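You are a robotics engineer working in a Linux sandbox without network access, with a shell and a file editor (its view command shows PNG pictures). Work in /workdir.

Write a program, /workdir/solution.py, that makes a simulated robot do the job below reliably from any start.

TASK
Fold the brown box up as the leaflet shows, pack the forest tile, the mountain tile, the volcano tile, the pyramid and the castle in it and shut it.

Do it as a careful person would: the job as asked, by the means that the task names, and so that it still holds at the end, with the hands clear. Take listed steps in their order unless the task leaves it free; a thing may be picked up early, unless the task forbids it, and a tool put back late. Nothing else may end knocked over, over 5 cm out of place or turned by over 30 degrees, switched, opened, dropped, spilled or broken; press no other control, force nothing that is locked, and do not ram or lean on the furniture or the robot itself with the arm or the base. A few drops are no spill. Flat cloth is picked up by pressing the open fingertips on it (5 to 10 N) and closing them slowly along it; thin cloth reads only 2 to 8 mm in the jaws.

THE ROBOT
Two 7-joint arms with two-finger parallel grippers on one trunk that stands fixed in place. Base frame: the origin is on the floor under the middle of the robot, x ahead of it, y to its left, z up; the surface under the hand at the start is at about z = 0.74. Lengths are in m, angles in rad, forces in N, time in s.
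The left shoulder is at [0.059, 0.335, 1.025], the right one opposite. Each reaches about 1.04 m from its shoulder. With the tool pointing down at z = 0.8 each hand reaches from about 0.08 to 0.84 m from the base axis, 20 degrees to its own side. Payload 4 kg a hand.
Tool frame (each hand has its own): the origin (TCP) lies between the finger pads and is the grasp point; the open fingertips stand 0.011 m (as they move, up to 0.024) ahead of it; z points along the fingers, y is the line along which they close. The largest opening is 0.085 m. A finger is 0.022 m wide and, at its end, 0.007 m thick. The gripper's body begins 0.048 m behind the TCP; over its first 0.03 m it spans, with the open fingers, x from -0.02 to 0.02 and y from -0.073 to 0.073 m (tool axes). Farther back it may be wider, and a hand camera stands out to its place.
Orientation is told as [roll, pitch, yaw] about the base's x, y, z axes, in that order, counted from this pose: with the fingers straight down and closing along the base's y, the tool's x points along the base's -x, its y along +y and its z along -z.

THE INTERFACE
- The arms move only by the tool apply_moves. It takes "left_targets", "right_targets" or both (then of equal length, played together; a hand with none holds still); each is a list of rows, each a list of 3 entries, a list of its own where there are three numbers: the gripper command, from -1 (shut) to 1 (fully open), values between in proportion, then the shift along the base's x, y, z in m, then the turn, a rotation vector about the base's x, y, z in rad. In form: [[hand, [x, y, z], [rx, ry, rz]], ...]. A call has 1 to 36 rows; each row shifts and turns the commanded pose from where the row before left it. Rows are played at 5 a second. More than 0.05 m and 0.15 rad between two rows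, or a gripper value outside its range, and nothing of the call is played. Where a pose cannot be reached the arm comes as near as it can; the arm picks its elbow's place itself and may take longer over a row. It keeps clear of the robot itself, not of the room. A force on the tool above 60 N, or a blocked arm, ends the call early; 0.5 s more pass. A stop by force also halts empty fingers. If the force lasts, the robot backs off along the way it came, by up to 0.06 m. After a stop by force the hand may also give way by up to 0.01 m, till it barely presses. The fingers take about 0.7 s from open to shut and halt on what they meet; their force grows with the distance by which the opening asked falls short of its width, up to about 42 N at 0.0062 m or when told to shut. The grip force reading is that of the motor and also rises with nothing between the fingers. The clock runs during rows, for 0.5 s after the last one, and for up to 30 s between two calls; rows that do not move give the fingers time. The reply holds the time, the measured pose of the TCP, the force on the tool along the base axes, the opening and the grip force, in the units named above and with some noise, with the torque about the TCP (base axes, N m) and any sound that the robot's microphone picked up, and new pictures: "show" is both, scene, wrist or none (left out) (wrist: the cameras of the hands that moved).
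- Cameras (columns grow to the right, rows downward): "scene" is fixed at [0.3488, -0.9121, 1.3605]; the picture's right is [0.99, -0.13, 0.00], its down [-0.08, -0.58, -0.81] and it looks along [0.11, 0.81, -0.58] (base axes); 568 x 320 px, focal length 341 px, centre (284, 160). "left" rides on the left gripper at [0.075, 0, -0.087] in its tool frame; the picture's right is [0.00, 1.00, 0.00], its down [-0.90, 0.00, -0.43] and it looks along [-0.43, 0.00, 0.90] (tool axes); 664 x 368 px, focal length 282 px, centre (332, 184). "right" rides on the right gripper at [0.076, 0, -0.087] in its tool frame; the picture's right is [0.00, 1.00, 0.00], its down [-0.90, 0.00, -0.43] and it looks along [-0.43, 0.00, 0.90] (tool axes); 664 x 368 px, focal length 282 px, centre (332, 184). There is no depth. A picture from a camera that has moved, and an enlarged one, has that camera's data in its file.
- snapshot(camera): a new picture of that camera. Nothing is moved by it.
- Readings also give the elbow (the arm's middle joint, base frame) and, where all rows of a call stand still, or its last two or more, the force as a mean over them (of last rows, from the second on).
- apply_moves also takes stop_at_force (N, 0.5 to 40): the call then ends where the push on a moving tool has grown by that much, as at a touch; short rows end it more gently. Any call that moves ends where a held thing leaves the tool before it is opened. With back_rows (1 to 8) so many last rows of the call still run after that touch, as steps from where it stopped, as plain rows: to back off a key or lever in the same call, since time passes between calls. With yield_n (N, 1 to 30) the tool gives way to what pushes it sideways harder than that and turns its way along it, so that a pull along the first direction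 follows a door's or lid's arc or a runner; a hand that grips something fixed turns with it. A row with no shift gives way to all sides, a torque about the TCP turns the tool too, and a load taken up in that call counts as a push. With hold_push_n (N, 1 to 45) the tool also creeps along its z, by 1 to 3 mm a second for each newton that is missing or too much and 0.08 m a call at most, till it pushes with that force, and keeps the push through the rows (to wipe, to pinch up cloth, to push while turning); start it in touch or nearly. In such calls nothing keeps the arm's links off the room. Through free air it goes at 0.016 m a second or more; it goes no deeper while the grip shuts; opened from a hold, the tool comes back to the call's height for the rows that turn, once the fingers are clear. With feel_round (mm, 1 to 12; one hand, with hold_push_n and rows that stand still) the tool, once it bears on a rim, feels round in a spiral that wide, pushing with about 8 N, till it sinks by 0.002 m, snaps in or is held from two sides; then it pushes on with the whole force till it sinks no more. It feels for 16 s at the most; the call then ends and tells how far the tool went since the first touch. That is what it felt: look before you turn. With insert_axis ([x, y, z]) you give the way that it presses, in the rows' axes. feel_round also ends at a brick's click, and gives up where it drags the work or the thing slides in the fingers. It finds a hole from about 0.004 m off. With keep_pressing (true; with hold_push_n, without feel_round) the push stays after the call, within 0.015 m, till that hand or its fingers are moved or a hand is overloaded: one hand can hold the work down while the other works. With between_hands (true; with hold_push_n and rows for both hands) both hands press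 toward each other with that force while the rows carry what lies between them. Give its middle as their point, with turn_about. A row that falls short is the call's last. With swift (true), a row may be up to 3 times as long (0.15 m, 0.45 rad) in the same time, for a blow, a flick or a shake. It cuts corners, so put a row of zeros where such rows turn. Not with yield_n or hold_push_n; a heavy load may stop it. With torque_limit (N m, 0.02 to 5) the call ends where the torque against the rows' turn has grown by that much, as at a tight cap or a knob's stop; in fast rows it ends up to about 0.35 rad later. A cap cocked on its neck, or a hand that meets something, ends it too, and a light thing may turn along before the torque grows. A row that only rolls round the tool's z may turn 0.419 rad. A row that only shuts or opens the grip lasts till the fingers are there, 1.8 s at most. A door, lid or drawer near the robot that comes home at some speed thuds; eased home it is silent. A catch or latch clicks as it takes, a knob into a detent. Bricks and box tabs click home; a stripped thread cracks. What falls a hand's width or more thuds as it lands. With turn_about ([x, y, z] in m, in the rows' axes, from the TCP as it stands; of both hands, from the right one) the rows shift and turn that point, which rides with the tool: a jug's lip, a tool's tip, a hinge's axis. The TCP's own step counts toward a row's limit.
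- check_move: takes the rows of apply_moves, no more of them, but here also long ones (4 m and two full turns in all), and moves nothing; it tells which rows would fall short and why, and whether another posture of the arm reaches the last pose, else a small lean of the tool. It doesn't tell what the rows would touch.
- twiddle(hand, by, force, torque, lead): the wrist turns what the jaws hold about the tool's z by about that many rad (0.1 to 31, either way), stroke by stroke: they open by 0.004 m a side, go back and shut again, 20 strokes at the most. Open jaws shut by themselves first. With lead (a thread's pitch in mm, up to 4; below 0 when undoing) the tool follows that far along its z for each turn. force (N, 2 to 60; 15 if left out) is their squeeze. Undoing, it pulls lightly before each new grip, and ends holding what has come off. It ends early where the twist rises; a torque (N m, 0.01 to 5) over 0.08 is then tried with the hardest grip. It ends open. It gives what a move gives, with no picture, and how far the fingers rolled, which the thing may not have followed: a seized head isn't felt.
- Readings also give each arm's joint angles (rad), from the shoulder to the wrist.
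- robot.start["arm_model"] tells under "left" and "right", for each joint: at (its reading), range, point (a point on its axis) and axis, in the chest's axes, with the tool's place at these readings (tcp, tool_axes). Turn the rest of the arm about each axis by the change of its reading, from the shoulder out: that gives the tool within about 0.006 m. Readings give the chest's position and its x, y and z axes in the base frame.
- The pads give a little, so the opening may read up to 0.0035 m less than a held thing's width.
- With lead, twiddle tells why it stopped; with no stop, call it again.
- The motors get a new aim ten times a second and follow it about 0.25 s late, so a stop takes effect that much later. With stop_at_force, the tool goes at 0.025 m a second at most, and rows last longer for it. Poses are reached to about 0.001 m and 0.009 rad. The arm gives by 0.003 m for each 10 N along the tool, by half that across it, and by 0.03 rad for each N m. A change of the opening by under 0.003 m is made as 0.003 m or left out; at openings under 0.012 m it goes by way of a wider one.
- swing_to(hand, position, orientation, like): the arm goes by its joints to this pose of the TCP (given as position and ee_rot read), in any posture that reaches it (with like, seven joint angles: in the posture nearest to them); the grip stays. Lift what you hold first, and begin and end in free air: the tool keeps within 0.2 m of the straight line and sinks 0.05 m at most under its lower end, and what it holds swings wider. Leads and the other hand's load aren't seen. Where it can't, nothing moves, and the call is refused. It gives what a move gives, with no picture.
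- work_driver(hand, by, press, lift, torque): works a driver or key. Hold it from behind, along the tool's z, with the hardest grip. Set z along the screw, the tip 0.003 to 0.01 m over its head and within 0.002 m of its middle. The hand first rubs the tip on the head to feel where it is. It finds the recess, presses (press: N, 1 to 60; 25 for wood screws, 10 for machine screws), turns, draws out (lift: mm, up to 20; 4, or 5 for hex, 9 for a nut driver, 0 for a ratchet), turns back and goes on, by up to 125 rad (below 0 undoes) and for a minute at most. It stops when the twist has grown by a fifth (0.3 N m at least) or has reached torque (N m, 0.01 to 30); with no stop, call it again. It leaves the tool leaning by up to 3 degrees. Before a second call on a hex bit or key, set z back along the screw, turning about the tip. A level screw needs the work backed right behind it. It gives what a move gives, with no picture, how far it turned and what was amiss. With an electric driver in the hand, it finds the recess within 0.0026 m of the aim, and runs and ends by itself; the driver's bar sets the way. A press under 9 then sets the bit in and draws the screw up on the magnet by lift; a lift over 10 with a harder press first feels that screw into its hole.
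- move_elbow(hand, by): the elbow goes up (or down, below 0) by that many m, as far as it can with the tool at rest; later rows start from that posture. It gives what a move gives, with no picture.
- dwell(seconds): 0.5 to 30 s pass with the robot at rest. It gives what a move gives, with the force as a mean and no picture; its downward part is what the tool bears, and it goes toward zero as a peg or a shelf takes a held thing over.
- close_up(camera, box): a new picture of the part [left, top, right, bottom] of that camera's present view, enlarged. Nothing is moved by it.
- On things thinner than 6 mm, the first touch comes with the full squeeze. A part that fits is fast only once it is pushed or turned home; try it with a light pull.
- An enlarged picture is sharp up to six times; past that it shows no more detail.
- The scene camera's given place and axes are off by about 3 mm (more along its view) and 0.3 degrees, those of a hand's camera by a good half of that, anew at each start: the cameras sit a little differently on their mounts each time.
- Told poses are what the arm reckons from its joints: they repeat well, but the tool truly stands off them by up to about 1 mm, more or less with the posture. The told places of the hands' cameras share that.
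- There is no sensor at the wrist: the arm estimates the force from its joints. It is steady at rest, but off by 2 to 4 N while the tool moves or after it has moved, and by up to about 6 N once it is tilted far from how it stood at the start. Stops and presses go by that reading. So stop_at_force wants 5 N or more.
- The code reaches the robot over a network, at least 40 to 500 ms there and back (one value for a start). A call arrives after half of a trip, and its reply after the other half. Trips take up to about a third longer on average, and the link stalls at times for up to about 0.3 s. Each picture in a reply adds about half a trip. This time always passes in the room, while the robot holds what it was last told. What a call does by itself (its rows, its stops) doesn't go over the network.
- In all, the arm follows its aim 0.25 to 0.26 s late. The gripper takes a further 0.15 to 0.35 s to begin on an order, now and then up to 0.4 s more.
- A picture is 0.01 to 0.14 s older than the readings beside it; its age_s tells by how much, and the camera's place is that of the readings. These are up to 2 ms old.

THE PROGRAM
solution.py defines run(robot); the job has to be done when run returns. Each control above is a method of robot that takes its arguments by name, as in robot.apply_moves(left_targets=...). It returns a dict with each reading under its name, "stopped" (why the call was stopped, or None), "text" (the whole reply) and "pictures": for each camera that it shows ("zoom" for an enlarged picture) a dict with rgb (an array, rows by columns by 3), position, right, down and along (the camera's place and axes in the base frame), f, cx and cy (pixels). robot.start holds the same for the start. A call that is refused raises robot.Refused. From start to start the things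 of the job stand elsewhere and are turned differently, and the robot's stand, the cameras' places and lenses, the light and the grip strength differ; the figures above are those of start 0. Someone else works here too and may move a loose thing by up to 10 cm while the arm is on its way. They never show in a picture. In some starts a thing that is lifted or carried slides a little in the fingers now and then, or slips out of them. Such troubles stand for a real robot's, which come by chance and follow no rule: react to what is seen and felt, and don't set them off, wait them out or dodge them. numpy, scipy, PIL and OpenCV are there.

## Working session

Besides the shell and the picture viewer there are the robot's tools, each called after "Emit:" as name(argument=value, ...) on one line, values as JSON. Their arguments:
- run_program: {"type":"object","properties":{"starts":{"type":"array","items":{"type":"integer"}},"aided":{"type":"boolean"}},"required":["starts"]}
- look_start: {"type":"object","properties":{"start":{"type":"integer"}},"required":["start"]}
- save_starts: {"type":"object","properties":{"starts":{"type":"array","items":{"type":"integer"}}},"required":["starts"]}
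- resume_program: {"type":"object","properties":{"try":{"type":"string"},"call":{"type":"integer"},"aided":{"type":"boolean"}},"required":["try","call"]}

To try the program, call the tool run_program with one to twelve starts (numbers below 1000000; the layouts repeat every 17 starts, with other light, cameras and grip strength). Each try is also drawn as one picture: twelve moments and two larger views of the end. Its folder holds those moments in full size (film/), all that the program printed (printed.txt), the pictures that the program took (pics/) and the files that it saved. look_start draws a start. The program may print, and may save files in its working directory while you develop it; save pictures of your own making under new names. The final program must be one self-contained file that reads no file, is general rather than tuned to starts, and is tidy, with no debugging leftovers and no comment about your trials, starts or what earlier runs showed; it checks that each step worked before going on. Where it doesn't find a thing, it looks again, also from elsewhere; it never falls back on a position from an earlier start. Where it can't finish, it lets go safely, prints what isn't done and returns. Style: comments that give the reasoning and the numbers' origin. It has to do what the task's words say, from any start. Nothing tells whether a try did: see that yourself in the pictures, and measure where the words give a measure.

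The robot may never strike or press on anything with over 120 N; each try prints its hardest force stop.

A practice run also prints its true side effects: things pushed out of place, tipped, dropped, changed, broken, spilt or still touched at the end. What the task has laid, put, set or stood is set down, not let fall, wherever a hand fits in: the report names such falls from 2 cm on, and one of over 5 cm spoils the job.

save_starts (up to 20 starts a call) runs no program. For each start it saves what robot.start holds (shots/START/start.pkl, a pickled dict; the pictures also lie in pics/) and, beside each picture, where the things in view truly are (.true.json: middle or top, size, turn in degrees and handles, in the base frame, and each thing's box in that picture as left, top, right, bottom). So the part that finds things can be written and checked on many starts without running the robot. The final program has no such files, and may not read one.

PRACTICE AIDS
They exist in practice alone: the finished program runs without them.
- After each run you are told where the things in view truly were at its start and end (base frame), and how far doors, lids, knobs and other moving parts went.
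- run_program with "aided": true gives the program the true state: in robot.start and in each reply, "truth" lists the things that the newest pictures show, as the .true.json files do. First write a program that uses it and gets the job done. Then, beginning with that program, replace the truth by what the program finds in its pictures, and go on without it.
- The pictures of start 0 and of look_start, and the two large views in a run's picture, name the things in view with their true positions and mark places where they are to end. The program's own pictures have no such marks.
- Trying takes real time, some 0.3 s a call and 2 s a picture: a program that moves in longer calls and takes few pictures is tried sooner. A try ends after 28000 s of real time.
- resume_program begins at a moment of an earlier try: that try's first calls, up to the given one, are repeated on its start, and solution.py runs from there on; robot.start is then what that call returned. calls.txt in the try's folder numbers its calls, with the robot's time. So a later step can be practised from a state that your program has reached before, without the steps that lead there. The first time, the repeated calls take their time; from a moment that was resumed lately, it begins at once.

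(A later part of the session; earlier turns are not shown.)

```bash
cd /workdir && cat dev/lib.py dev/ops.py
```

```text
import numpy as np, json, re
from collections import namedtuple
from scipy.spatial.transform import Rotation as Rot
np.set_printoptions(precision=1,suppress=True,linewidth=200)
R0=np.diag([-1.,1,-1])
D=np.pi/180
HANDS=('left','right')
def rv(v): return Rot.from_rotvec(v).as_matrix()
def rz(a): return rv([0,0,a*D])
def rx(a): return rv([a*D,0,0])
def ry(a): return rv([0,a*D,0])
def tiplen(w): return np.interp(w,[0,20,40,60,85],[24,23.7,22,18.7,11])
def sn(a): return np.sin(a*D)
def cs(a): return np.cos(a*D)
# hand pose in base frame: tcp (m), yaw (deg, wound), lean vector (deg; way the wrist leans), opening (mm)
class Pose:
    def __init__(s,p,yaw,lean,w): s.p=np.array(p,float); s.yaw=yaw; s.lean=np.array(lean,float); s.w=w
    @property
    def R(s): return rv([-s.lean[1]*D,s.lean[0]*D,0])@rz(s.yaw)@R0
    def mix(s,o,t): return Pose(s.p+(o.p-s.p)*t,s.yaw+(o.yaw-s.yaw)*t,s.lean+(o.lean-s.lean)*t,o.w)
    def moved(s,d,w=None): return Pose(s.p+np.array(d)/1000,s.yaw,s.lean,s.w if w is None else w)
def split(R,near):
    a=-R[:,2]; n=np.hypot(a[0],a[1]); lean=a[:2]/max(n,1e-9)*np.arctan2(n,a[2])/D
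    Y=rv([-lean[1]*D,lean[0]*D,0]).T@R@R0; yaw=np.arctan2(Y[1,0],Y[0,0])/D
    return yaw+360*np.round((near-yaw)/360),lean
MODEL={'left': {'at': [-0.16266, 0.26459, -0.38711, 1.4563, 0.09948, 1.44025, 2.9161], 'range': [[-3.05433, 3.05433], [-2.19911, 2.19911], [-3.05433, 3.05433], [0.03491, 2.53073], [-3.05433, 3.05433], [-2.04204, 2.04204], [-3.05433, 3.05433]], 'point': [[0.06, 0.33, -0.1284], [0.0591, 0.3353, 0.0], [0.1124, 0.3505, 0.2031], [0.1653, 0.3532, 0.4068], [0.3654, 0.3008, 0.3802], [0.4678, 0.2772, 0.3664], [0.4677, 0.277, 0.199]], 'axis': [[0.0, 0.0, -1.0], [-0.1619, 0.9868, 0.0], [0.258, 0.0423, 0.9652], [0.2096, 0.9728, -0.0987], [0.9664, -0.2215, -0.1302], [0.2233, 0.9747, -0.0003], [-0.0001, -0.0003, -1.0]], 'slides': [False, False, False, False, False, False, False], 'tcp': [0.4677, 0.277, 0.0569], 'tool_axes': [[-1.0, -0.0002, 0.0001], [-0.0002, 1.0, -0.0003], [-0.0001, -0.0003, -1.0]]}, 'right': {'at': [0.24103, 0.3557, -0.41818, 1.33413, 0.14277, 1.48056, 2.49338], 'range': [[-3.05433, 3.05433], [-2.19911, 2.19911], [-3.05433, 3.05433], [0.03491, 2.53073], [-3.05433, 3.05433], [-2.04204, 2.04204], [-3.05433, 3.05433]], 'point': [[0.06, -0.33, -0.1284], [0.0613, -0.3352, 0.0], [0.134, -0.3239, 0.1972], [0.2014, -0.3014, 0.3953], [0.3631, -0.1709, 0.3775], [0.4471, -0.107, 0.368], [0.447, -0.1069, 0.2006]], 'axis': [[0.0, 0.0, 1.0], [-0.2386, 0.9711, 0.0], [-0.3382, -0.0831, -0.9374], [-0.5877, 0.7966, 0.1414], [-0.7938, -0.6015, 0.0897], [-0.604, 0.797, -0.0003], [-0.0005, 0.0, 1.0]], 'slides': [False, False, False, False, False, False, False], 'tcp': [0.4471, -0.1069, 0.0585], 'tool_axes': [[-1.0, -0.0002, -0.0005], [-0.0002, 1.0, 0.0], [0.0005, 0.0, -1.0]]}}
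class Rig:
    def __init__(s,robot):
        s.robot=robot; s.r=robot.start; s.T={}; s.tr=[]
        s.take(s.r); s.cmd={}; s.model=robot.start.get('arm_model') or MODEL
        for h,sg in(('left',1),('right',-1)):
            q7=s.r[h+'_joint angles'][6]/D
            s.cmd[h]=s.pose(h,sg*(180-q7))
            if s.cmd[h].w>84: s.cmd[h].w=85
            if s.cmd[h].w<2: s.cmd[h].w=0
    def take(s,r):
        if 'left_position' in r: s.r=r
        if r.get('truth'): s.tr=r['truth']
        for t in r.get('truth') or []: s.T[t['name']]=t
        return r
    def frame(s):
        b=s.T['brown box']; s.o=np.array([b['centre'][0],b['centre'][1],0.740]); s.yaw=(b['yaw']+360)%360-180; s.B=rz(s.yaw)
    def pose(s,h,near=None):
        R=Rot.from_euler('xyz',s.r[h+'_ee_rot']).as_matrix()@R0
        yaw,lean=split(R,s.cmd[h].yaw if near is None else near)
        return Pose(s.r[h+'_position'],yaw,lean,s.r[h+'_gripper_width']*1000)
    def W(s,p): return s.o+s.B@np.array(p,float)/1000
    def P(s,p,yaw,lean=(0,0),w=0,off=(0,0,0)):
        "pose whose tip (+off, mm, given along the upright hand's box axes) is at box point p"
        q=Pose([0,0,0],yaw+s.yaw,s.B[:2,:2]@np.array(lean,float),w); R=q.R
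        o=(rz(yaw)@R0).T@np.array(off,float)+[0,0,tiplen(w)]
        q.p=s.W(p)-R@o/1000
        return q
    def steps(s,h,way,step,astep):
        a=s.cmd[h]; out=[]
        for b in way:
            dy=abs(b.yaw-a.yaw)*D; dl=np.linalg.norm(b.lean-a.lean)*D
            n=max(1,int(np.ceil(max(np.linalg.norm(b.p-a.p)*1000/step,np.hypot(dy,dl)*1.1/astep)-1e-9)))
            out+=[a.mix(b,(k+1)/n) for k in range(n)]; a=b
        return out
    def go(s,left=None,right=None,step=40,astep=0.145,show='none',hold=1,again=2,**kw):
        ways={h:([w] if isinstance(w,Pose) else w) for h,w in(('left',left),('right',right)) if w is not None}
        st={h:s.steps(h,w,step,astep) for h,w in ways.items()}
        n=max(len(r) for r in st.values())+hold
        for h in st: st[h]+=[st[h][-1]]*(n-len(st[h]))
        for i in range(0,n,36):
            rows={}
            for h in st:
                rows[h]=[]; a=s.cmd[h]
                for b in st[h][i:i+36]:
                    rows[h].append([float(np.clip(b.w/42.5-1,-1,1)),(b.p-a.p).tolist(),Rot.from_matrix(b.R@a.R.T).as_rotvec().tolist()]); a=b
                s.cmd[h]=a
            r=s.take(s.robot.apply_moves(**{h+'_targets':rows[h] for h in rows},show=show if i+36>=n else 'none',**kw))
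            if 'out of reach' in r['text']: raise RuntimeError(r['text'][r['text'].index('out of reach')-12:][:250])
            if r['stopped']:
                print('  STOP',r['stopped'][:200])
                if 'passed its limit' in r['stopped']: raise RuntimeError('force')
                for h in st: w=s.cmd[h].w; s.cmd[h]=s.pose(h); s.cmd[h].w=w
                if 'left the tool' in r['stopped'] and again:
                    m=int(re.search(r'row (\d+)',r['stopped']).group(1))
                    return s.go(**{h:st[h][min(i+m,n-1):] for h in st},step=step,astep=astep,show=show,hold=0,again=again-1,**kw)
                break
        ex=[l for l in r['text'].split('\n') if not l.startswith(('t:','left_','right_','chest','truth','left joints','right joints','stops so')) and l.strip() and l!=r['stopped']]
        if ex: print('  TXT',' / '.join(ex)[:200])
        return r
    def resync(s,h):
        if np.linalg.norm(s.err(h))>3: w=s.cmd[h].w; s.cmd[h]=s.pose(h); s.cmd[h].w=w
    def tip(s,h):
        q=s.pose(h); return s.B.T@(q.p+q.R[:,2]*tiplen(q.w)/1000-s.o)*1000
    def err(s,h): return s.B.T@(s.pose(h).p-s.cmd[h].p)*1000
    def F(s,h): return s.B.T@np.array(s.r[h+'_ft_force'])
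    def say(s,msg='',hands=HANDS):
        o='%.0fs %s'%(s.r['t'],msg)
        for h in hands: o+=' | %s %s e%s F%s w%.0f'%(h[0],s.tip(h),s.err(h),s.F(h),s.r[h+'_gripper_width']*1000)
        print(o)
    def ang(s,msg=''):
        o=[('%s=%.0f'%(''.join(w[0] for w in t['name'].split()[2:]) if t['name']!='brown box lid' else 'lid',t['now'])) for t in s.tr if 'now' in t and abs(t['now'])>0.7]
        b=[t for t in s.tr if t['name']=='brown box']
        print('   ANG',msg,' '.join(sorted(o)),(b[0]['centre'],b[0]['yaw'],b[0]['tilt']) if b else '')
    def a(s,name): return ([t['now'] for t in s.tr if t['name']=='brown box '+name] or ['?'])[0]
    def look(s,msg='',cam='scene'):
        s.take(s.robot.snapshot(camera=cam)); s.ang(msg)
    def zoom(s,cam,p,half=40):
        if cam=='scene':
            if not hasattr(s,'sc'): s.sc=s.robot.start['pictures'].get('scene') or s.robot.snapshot(camera='scene')['pictures']['scene']
            c=s.sc; pos,rt,dn,al=[np.array(c[k]) for k in('position','right','down','along')]; f,cx,cy=c['f'],c['cx'],c['cy']
        else:
            q=s.pose(cam); R=q.R; pos=q.p+R@[0.0755,0,-0.087]; rt,dn,al=R@[0,1,0],R@[-.903,0,-.43],R@[-.43,0,.903]; f,cx,cy=282,332,184
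        d=s.W(p)-pos; u=cx+f*(d@rt)/(d@al); v=cy+f*(d@dn)/(d@al)
        hw=half*16/9; u=np.clip(u,hw,2*cx-hw); v=np.clip(v,half,2*cy-half)
        s.take(s.robot.close_up(camera=cam,box=[int(u-hw),int(v-half),int(u+hw),int(v+half)]))
    def give(s,h):
        "compliance of the tip, mm per N, box axes"
        m=s.model[h]; q=s.r[h+'_joint angles']; P=np.array(m['point']); A=np.array(m['axis']); t=np.array(m['tcp'])
        for i in range(7):
            R=rv(A[i]*(q[i]-m['at'][i]))
            P[i+1:]=(P[i+1:]-P[i])@R.T+P[i]; A[i+1:]=A[i+1:]@R.T; t=R@(t-P[i])+P[i]
        z=s.pose(h).R[:,2]; J=np.cross(A,t+z*.02-P).T
        C=1000*(J/np.array([1200]*4+[700]*3))@J.T+0.15*np.eye(3)+0.13*np.outer(z,z)
        return s.B.T@C@s.B
    def load(s,h,q,F,C=None):
        "aim that puts force F (box axes) on the tool when it stands at q"
        F=np.array(F,float); C=s.give(h) if C is None else C
        return q.moved(s.B@(-C@F-[0,0,2]))
    def press(s,h,q,force=35):
        "press down at pose q (tips on the card), cancelling the side force"
        s.go(**{h:q.moved([0,0,10])}); f0=s.F(h)
        s.go(**{h:[q,s.load(h,q,(0,0,force))]},step=6)
        f=s.F(h)-f0; s.say('press',[h]); print('   df',f)
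        if abs(f[2]-force)>4: s.go(**{h:s.cmd[h].moved(s.B@s.give(h)@[0,0,f[2]-force])},step=5)
def sync(s,cam='scene'):
    s.take(s.robot.snapshot(camera=cam)); s.frame()
def up(s,h,z):
    q=s.cmd[h]; return Pose([q.p[0],q.p[1],0.74+z/1000],q.yaw,q.lean,q.w)
def drag(s,x,y,yaw,v=-40):
    G=lambda z: s.P([0,v,z],-270,(0,0),85)
    s.go(right=[up(s,'right',250),G(150),G(15)],hold=0)
    s.go(right=G(3-10),step=6); s.say('pressed',['right'])
    o0,y0=s.o.copy(),s.yaw; way=[]
    for t in np.linspace(0,1,11)[1:]:
        s.o=o0+t*(np.array([x,y,0.74])-o0); s.yaw=y0+t*(yaw-y0); s.B=rz(s.yaw); way.append(G(3-10))
    s.go(right=way,step=12,astep=0.07); s.say('dragged',['right'])
    s.go(right=G(100),step=25,show='scene'); s.ang(); s.frame()
def side(s,k,over=142,t=10):
    P=lambda u,z,v=-30: s.P([k*u,v,z],-270,(5*k,0),85,(42.5*k,0,0))
    arc=lambda a,r=39: P(96.5+r*cs(a),r*sn(a))
    s.go(right=[up(s,'right',120),P(155,110),P(155,15)],hold=0)
    s.go(right=P(155,-2),step=6)
    s.go(right=P(136,-2),step=4)
    s.go(right=[arc(a) for a in range(5,61,5)],step=4,hold=0)
    s.go(right=[arc(a) for a in np.linspace(70,over,8)],step=8,show='scene'); s.say('over',['right']); s.ang()
    s.robot.dwell(seconds=t)
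    s.go(right=[arc(a) for a in range(int(over),70,-20)]+[P(120,40),P(120,110)],step=20,show='scene'); s.ang('rest')
def ear(s,h,k,j,over=148,t=4,r=40,z=25):
    "k: side (+1 far), j: +1 front, -1 back"
    yaw0=(180-90*k) if h=='left' else (-180+90*k)
    def E(a,w,z=z):
        return s.P([k*(96.5-r*sn(a)),j*(78.5+r*cs(a)),z],yaw0+k*j*a,(0,0),w)
    s.go(**{h:[up(s,h,90),E(-5,44,75),E(-5,44)]},hold=0)
    s.go(**{h:E(0,0)},hold=3)
    s.go(**{h:[E(a,0) for a in np.linspace(0,over,21)]}); s.say('over',[h])
    s.robot.dwell(seconds=t)
    s.go(**{h:[E(a,0) for a in np.linspace(over,86,9)]},hold=0)
    s.go(**{h:E(86,30)},hold=3)
    s.go(**{h:E(86,30,75)},show='scene'); s.ang('rest')
FW=('front wall','wall top','inner wall','left side','right side','left front ear','right front ear')
def front_curl(s,top=62):
    P=lambda v,z: s.P([0,v,z],0,(0,6),55,(0,27.5,0))
    arc=lambda a,r=39.5: P(135+r*cs(a),r*sn(a))
    s.go(left=[up(s,'left',120),P(196,110),P(196,15)] if s.tip('left')[2]>30 else P(196,15),hold=0)
    s.go(left=P(196,-2),step=6)
    s.go(left=P(174.5,-2),step=4); a0=0
    for a in (20,40,top):
        s.go(left=[arc(b) for b in np.linspace(a0,a,5)[1:]],step=4,show='scene'); a0=a
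        print(a,s.F('left'),s.err('left'),[s.a(n) for n in FW[:3]])
    s.go(left=[arc(top-20,45),arc(20,62),P(200,40)],step=10,show='scene'); print('rest',[s.a(n) for n in FW[:3]])
def front_roll(s):
    B=lambda v,z,l,w=50,o=7: s.P([0,v,z],0,(0,l),w,(0,-w/2-o,0))
    s.go(left=[B(200,45,0),B(196,4,0)],step=20)
    for p in ([(183,4,0),(171,32,4)],[(160,46,6),(148,57,8)],[(135,69,10),(120,78,12)],[(100,85,14),(82,86,15)],[(68,84,15),(55,79,15)],[(43,70,15),(34,58,15)]):
        s.go(left=[B(*q) for q in p],step=8,show='scene'); print(p[-1],s.F('left'),[s.a(n) for n in FW])
    for cc in ((0,10),(20,30),(40,50),(60,70),(80,)):
        way=[]
        for c in cc:
            v=75.5-38*cs(c)-1.5*sn(c); z=51-38*sn(c)+1.5*cs(c); l=np.interp(c,[15,60],[15,0])
            way.append(B(v,z,l,(84-v)/cs(l),0))
        s.go(left=way,step=4,show='scene'); print(c,s.F('left'),'%.0f'%s.pose('left').w,[s.a(n) for n in FW])
    s.go(left=s.P([0,78.8,14],0,(0,0),0),hold=4,show='both'); s.say('pinch',['left']); print([s.a(n) for n in FW])
    s.go(left=s.P([0,78.8,14],0,(0,0),40),hold=4); s.go(left=s.P([0,78.8,100],0,(0,0),40),show='both'); s.ang('end')
LW=('back wall','lid','left lid wing','right lid wing','lid flap')
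def hook(s,h,P,L,out,perp,top=60,axial=16):
    "P(r,z): pad pose at distance r outward of the hinge; L flap length; returns the hinge's offset"
    out=np.array(out,float); Z=np.array([0,0,1.])
    s.go(**{h:[up(s,h,max(100,s.tip(h)[2])),P(L+10,90),P(L+10,12)]},hold=0)
    C=s.give(h); f0=s.F(h); want=out*(axial+2)+5*Z
    s.go(**{h:[s.load(h,P(L+10,0),5*Z,C),s.load(h,P(L+2,0),5*Z+3*out,C),s.load(h,P(L,0),want,C)]},step=4)
    for k in range(4):
        e=(s.B.T@(s.pose(h).p-P(L,0).p))*1000; f=s.F(h)-f0; print('  edge',(e@out).round(1),'z',e[2].round(1),f)
        if abs((f-want)@out)<3 and abs(f[2]-want[2])<3: break
        d=f-want; d=out*(d@out)+Z*d[2]
        s.go(**{h:s.cmd[h].moved(s.B@C@d*.85)},step=4)
    c=e@out; bias=(s.cmd[h].p-s.load(h,P(L+c,0),want,C).p)*1000; print('  bias',bias)
    def arc(a):
        ax=out*cs(a)+Z*sn(a); pp=out*sn(a)-Z*cs(a)
        return s.load(h,P(c+L*cs(a),L*sn(a)),ax*axial+pp*perp*np.interp(a,[0,20,60],[0,1,.7]),C).moved(bias*np.interp(a,[0,40],[1,0]))
    s.go(**{h:[arc(a) for a in np.linspace(0,top,11)]},step=4,show='scene'); print('  hooked',s.F(h)-f0,end=''); s.ang()
    s.go(**{h:[P(c+(L+4)*cs(top),(L+4)*sn(top)),P(c+L+8,L*.9),P(c+L+8,4)]},step=15,show='scene'); s.ang('up')
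    return c
def sweep(s,h,P,L,c,over,t):
    way=[P(c+L*cs(a),max(3,L*sn(a)-12)) for a in (20,30,40,50,60)]+[P(c+(L-10)*cs(a),(L-10)*sn(a)) for a in np.arange(70,over,12)]+[P(c+(L-10)*cs(over),(L-10)*sn(over))]
    s.go(**{h:way},step=8,show='scene'); print(s.F(h),end=' '); s.ang('over')
    if t: s.robot.dwell(seconds=t)
    s.go(**{h:[P(c+(L-10)*cs(a),(L-10)*sn(a)) for a in range(int(over),70,-20)]+[P(c+L-5,L-10),P(c+L-5,90)]},step=20,show='scene'); s.ang('rest')
def wing(s,k,over=160,t=2,v=-218):
    P=lambda r,z: s.P([k*(92+r),v,z],-270,(5*k,0),60,(30*k,0,0))
    c=hook(s,'right',P,40,(k,0,0),5.5)
    if over: sweep(s,'right',P,40,c,over,t)
    else: s.go(right=P(c+48,90))
def flap(s,over=150,t=2):
    P=lambda r,z: s.P([0,-283-r,z],-180,(0,-5),55,(0,-27.5,0))
    sweep(s,'right',P,41,hook(s,'right',P,41,(0,-1,0),7),over,t)
def raise_by_wing(s,top=72,lean0=-40):
    "near wing pushed upright, pinched and used as the lid's handle"
    def G(t,w,du=0,d=12):
        b,l=t*.85,t*.15; v,z=lidpt(b,l,58,d)
        return s.P([-92+du,v,z],-90,(0,t+lean0),w)
    s.go(right=[G(0,85,-5,80),G(0,85,-5,10)],hold=0)
    s.go(right=[G(0,50,-2,10),G(0,24,0,10)],step=3,hold=2)
    s.go(right=G(0,0,0,10),hold=3,show='scene'); s.say('wing',['right']); s.ang()
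    s.go(right=[G(t,0,0,10) for t in np.linspace(0,top,14)[1:]],step=20,show='scene'); print(s.F('right'),[s.a(n) for n in LW])
    s.robot.dwell(seconds=2)
    s.go(right=[G(t,0,0,10) for t in np.linspace(top,top*.45,6)[1:]],step=20)
    s.go(right=G(top*.45,80,0,10),hold=3)
    q=s.cmd['right']; s.go(right=q.moved(-q.R[:,2]*70),show='scene'); s.ang('rest')
def dirv(t): return np.array([-cs(t),sn(t)])
def lidpt(b,l,r,n=0):
    "(v,z) of the point r along the lid, n toward its inside"
    return np.array([-81.5,1.5])+48.5*dirv(b)+r*dirv(b+l)+n*dirv(b+l+90)
def raise_lid(s,f=100,top=60):
    def G(t,w,d=12):
        b,l=t*.8,t*.2; v,z=lidpt(b,l,153)+d*dirv(t+f)
        return s.P([0,v,z],-180,(0,min(t+f-90,50)),w)
    s.go(right=[up(s,'right',100),G(0,40,70),G(0,40)],hold=0)
    s.go(right=G(0,0),hold=3); s.say('flap',['right'])
    s.go(right=[G(t,0) for t in np.linspace(0,top,12)[1:]],step=20,show='scene'); print(s.F('right'),[s.a(n) for n in LW])
    s.go(right=G(top,50),hold=3,show='scene'); print('rest',[s.a(n) for n in LW])
def pushpt(s,b,l,r=130,lam=None):
    t=b+l; lam=np.interp(t,[10,90,180],[60,25,15]); v,z=lidpt(b,l,r,-1.5)
    return s.P([0,v,z],-180,(0,-lam),0,(0,7,0))
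def fork(s,b,l,al,psi,k=-1,a=30,r=112,w=None,rel=None):
    "jaws on the lid/wing corner: inner pad's corner on the lid, outer pad's corner on the wing at angle al"
    t=b+l; lam=np.interp(t,[15,45,90,125,180],[-52,-42,-18,5,12])
    er=np.r_[0,dirv(t)]; en=np.r_[0,dirv(t+90)]; o=np.array([k,0,0.])
    y0=np.array([k*cs(psi),sn(psi),0]); x0=np.array([-k*sn(psi),cs(psi),0]); y=rx(-lam)@y0
    if w is None:
        nw=o*sn(al)-en*cs(al); w=(1.5+a*sn(al)-1.5*cs(al))/(y@nw)
    A=np.r_[k*(92-a),lidpt(b,l,r,-1.5)]
    q=s.P(A,-270+k*psi,(0,lam),w,x0*11-y0*w/2)
    return q
def lid_hook(s,top=40,axial=9):
    P=lambda v,z: s.P([0,v,z],-180,(0,-3),55,(0,-27.5,0))
    s.go(right=[up(s,'right',110),P(-297,100),P(-297,12)],hold=0)
    C=s.give('right'); f0=s.F('right')
    def arc(a):
        d=np.r_[0,dirv(a)]; n=np.r_[0,dirv(a+90)]
        return s.load('right',P(-130-154.5*cs(a),1+154.5*sn(a)),d*axial-n*2*min(1,a/15),C)
    s.go(right=[P(-292,2),arc(0)],step=4); print('  lid edge',s.F('right')-f0)
    s.go(right=[arc(a) for a in np.linspace(0,top,11)],step=8,show='scene'); print('  lid up',s.F('right')-f0,end=''); s.ang()
    s.go(right=[P(-130-175*cs(top),154.5*sn(top)),P(-315,110)],step=10,show='scene'); s.ang('rest')
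def back_up(s,l=20,t=10):
    s.go(right=[s.P([0,-330,130],-180,(0,-20),0),s.P([0,-320,40],-180,(0,-60),0),s.P([0,-300,22],-180,(0,-60),0),s.P([0,-255,22],-180,(0,-60),0)])
    way=[pushpt(s,b,l,r,lam) for b,r,lam in ((5,120,60),(20,90,60),(35,60,58),(50,35,52),(65,20,45),(80,15,38),(93,15,32))]
    s.go(right=way,step=12,show='scene'); print(s.F('right'),end=''); s.ang('back')
    s.robot.dwell(seconds=t)
    s.go(right=[pushpt(s,b,l,r,lam) for b,r,lam in ((80,15,38),(65,20,45),(50,35,52),(35,70,55),(20,150,50))],step=25,show='scene'); s.ang('rest')
SLOTS=[(37,-46),(-37,-46),(0,-4),(37,38),(-37,38)]
TILES=['forest tile','mountain tile','volcano tile','pyramid','castle']
def tile(s,name,slot,lean=12):
    t=s.T[name]; c=np.array(t['centre'][:2]); yaw=90+(t['yaw']-90+30)%60-30
    def G(z,w,c=c,yaw=yaw):
        q=Pose([0,0,0],yaw,rz(yaw)[:2,0]*lean,w); q.p=np.r_[c,0.74+z/1000]-q.R[:,2]*tiplen(47)/1000; return q
    s.go(left=[G(100,64),G(30,64)],hold=0); s.go(left=G(10.5,64),step=10); s.go(left=G(10.5,0),hold=4,show='wrist'); s.say(name,['left'])
    B=lambda z,w: G(z,w,s.W([*slot,0])[:2],90+s.yaw)
    s.go(left=[G(75,0),B(75,0),B(20,0)],hold=0); s.go(left=B(7.5,0),step=5,show='wrist'); s.say('down',['left'])
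    s.go(left=B(7.5,52),hold=3); s.go(left=B(100,52),step=25)
def lidframe(b,l): return np.r_[0,dirv(b+l)],np.r_[0,dirv(b+l+90)]
def fork(s,b,l,al,psi=35,phi=20,lam=0,w=52,r=92,a=None):
    "far corner: inner finger's corner on the lid at r, outer finger's corner on the wing standing at al"
    er,en=lidframe(b,l); L=rv([lam*D*-1,phi*D,0]); y=L@[cs(psi),sn(psi),0]; x=L@[-sn(psi),cs(psi),0]
    d=w*y@en-1.5
    if a is None: a=w*y[0]-1.5/sn(al)-d*cs(al)/sn(al)
    A=np.r_[92-a,lidpt(b,l,r,-1.5)]
    return s.P(A,-270+psi,(phi,lam),w,rz(psi)@[-w/2,11,0])
def prod(s,b,l,al,r=108,d=27):
    return s.P(np.r_[-(92+1.5/sn(al)+d*cs(al)),lidpt(b,l,r,d*sn(al))],0,(-18,22),0,(11,7,0))
def tuck(s,l,f,d=22):
    v,z=lidpt(90,l,153)+d*dirv(90+l+f)-1.5*dirv(180+l+f)
    return s.P([-20,v,z],180,(0,50),0,(0,-7,0))
```

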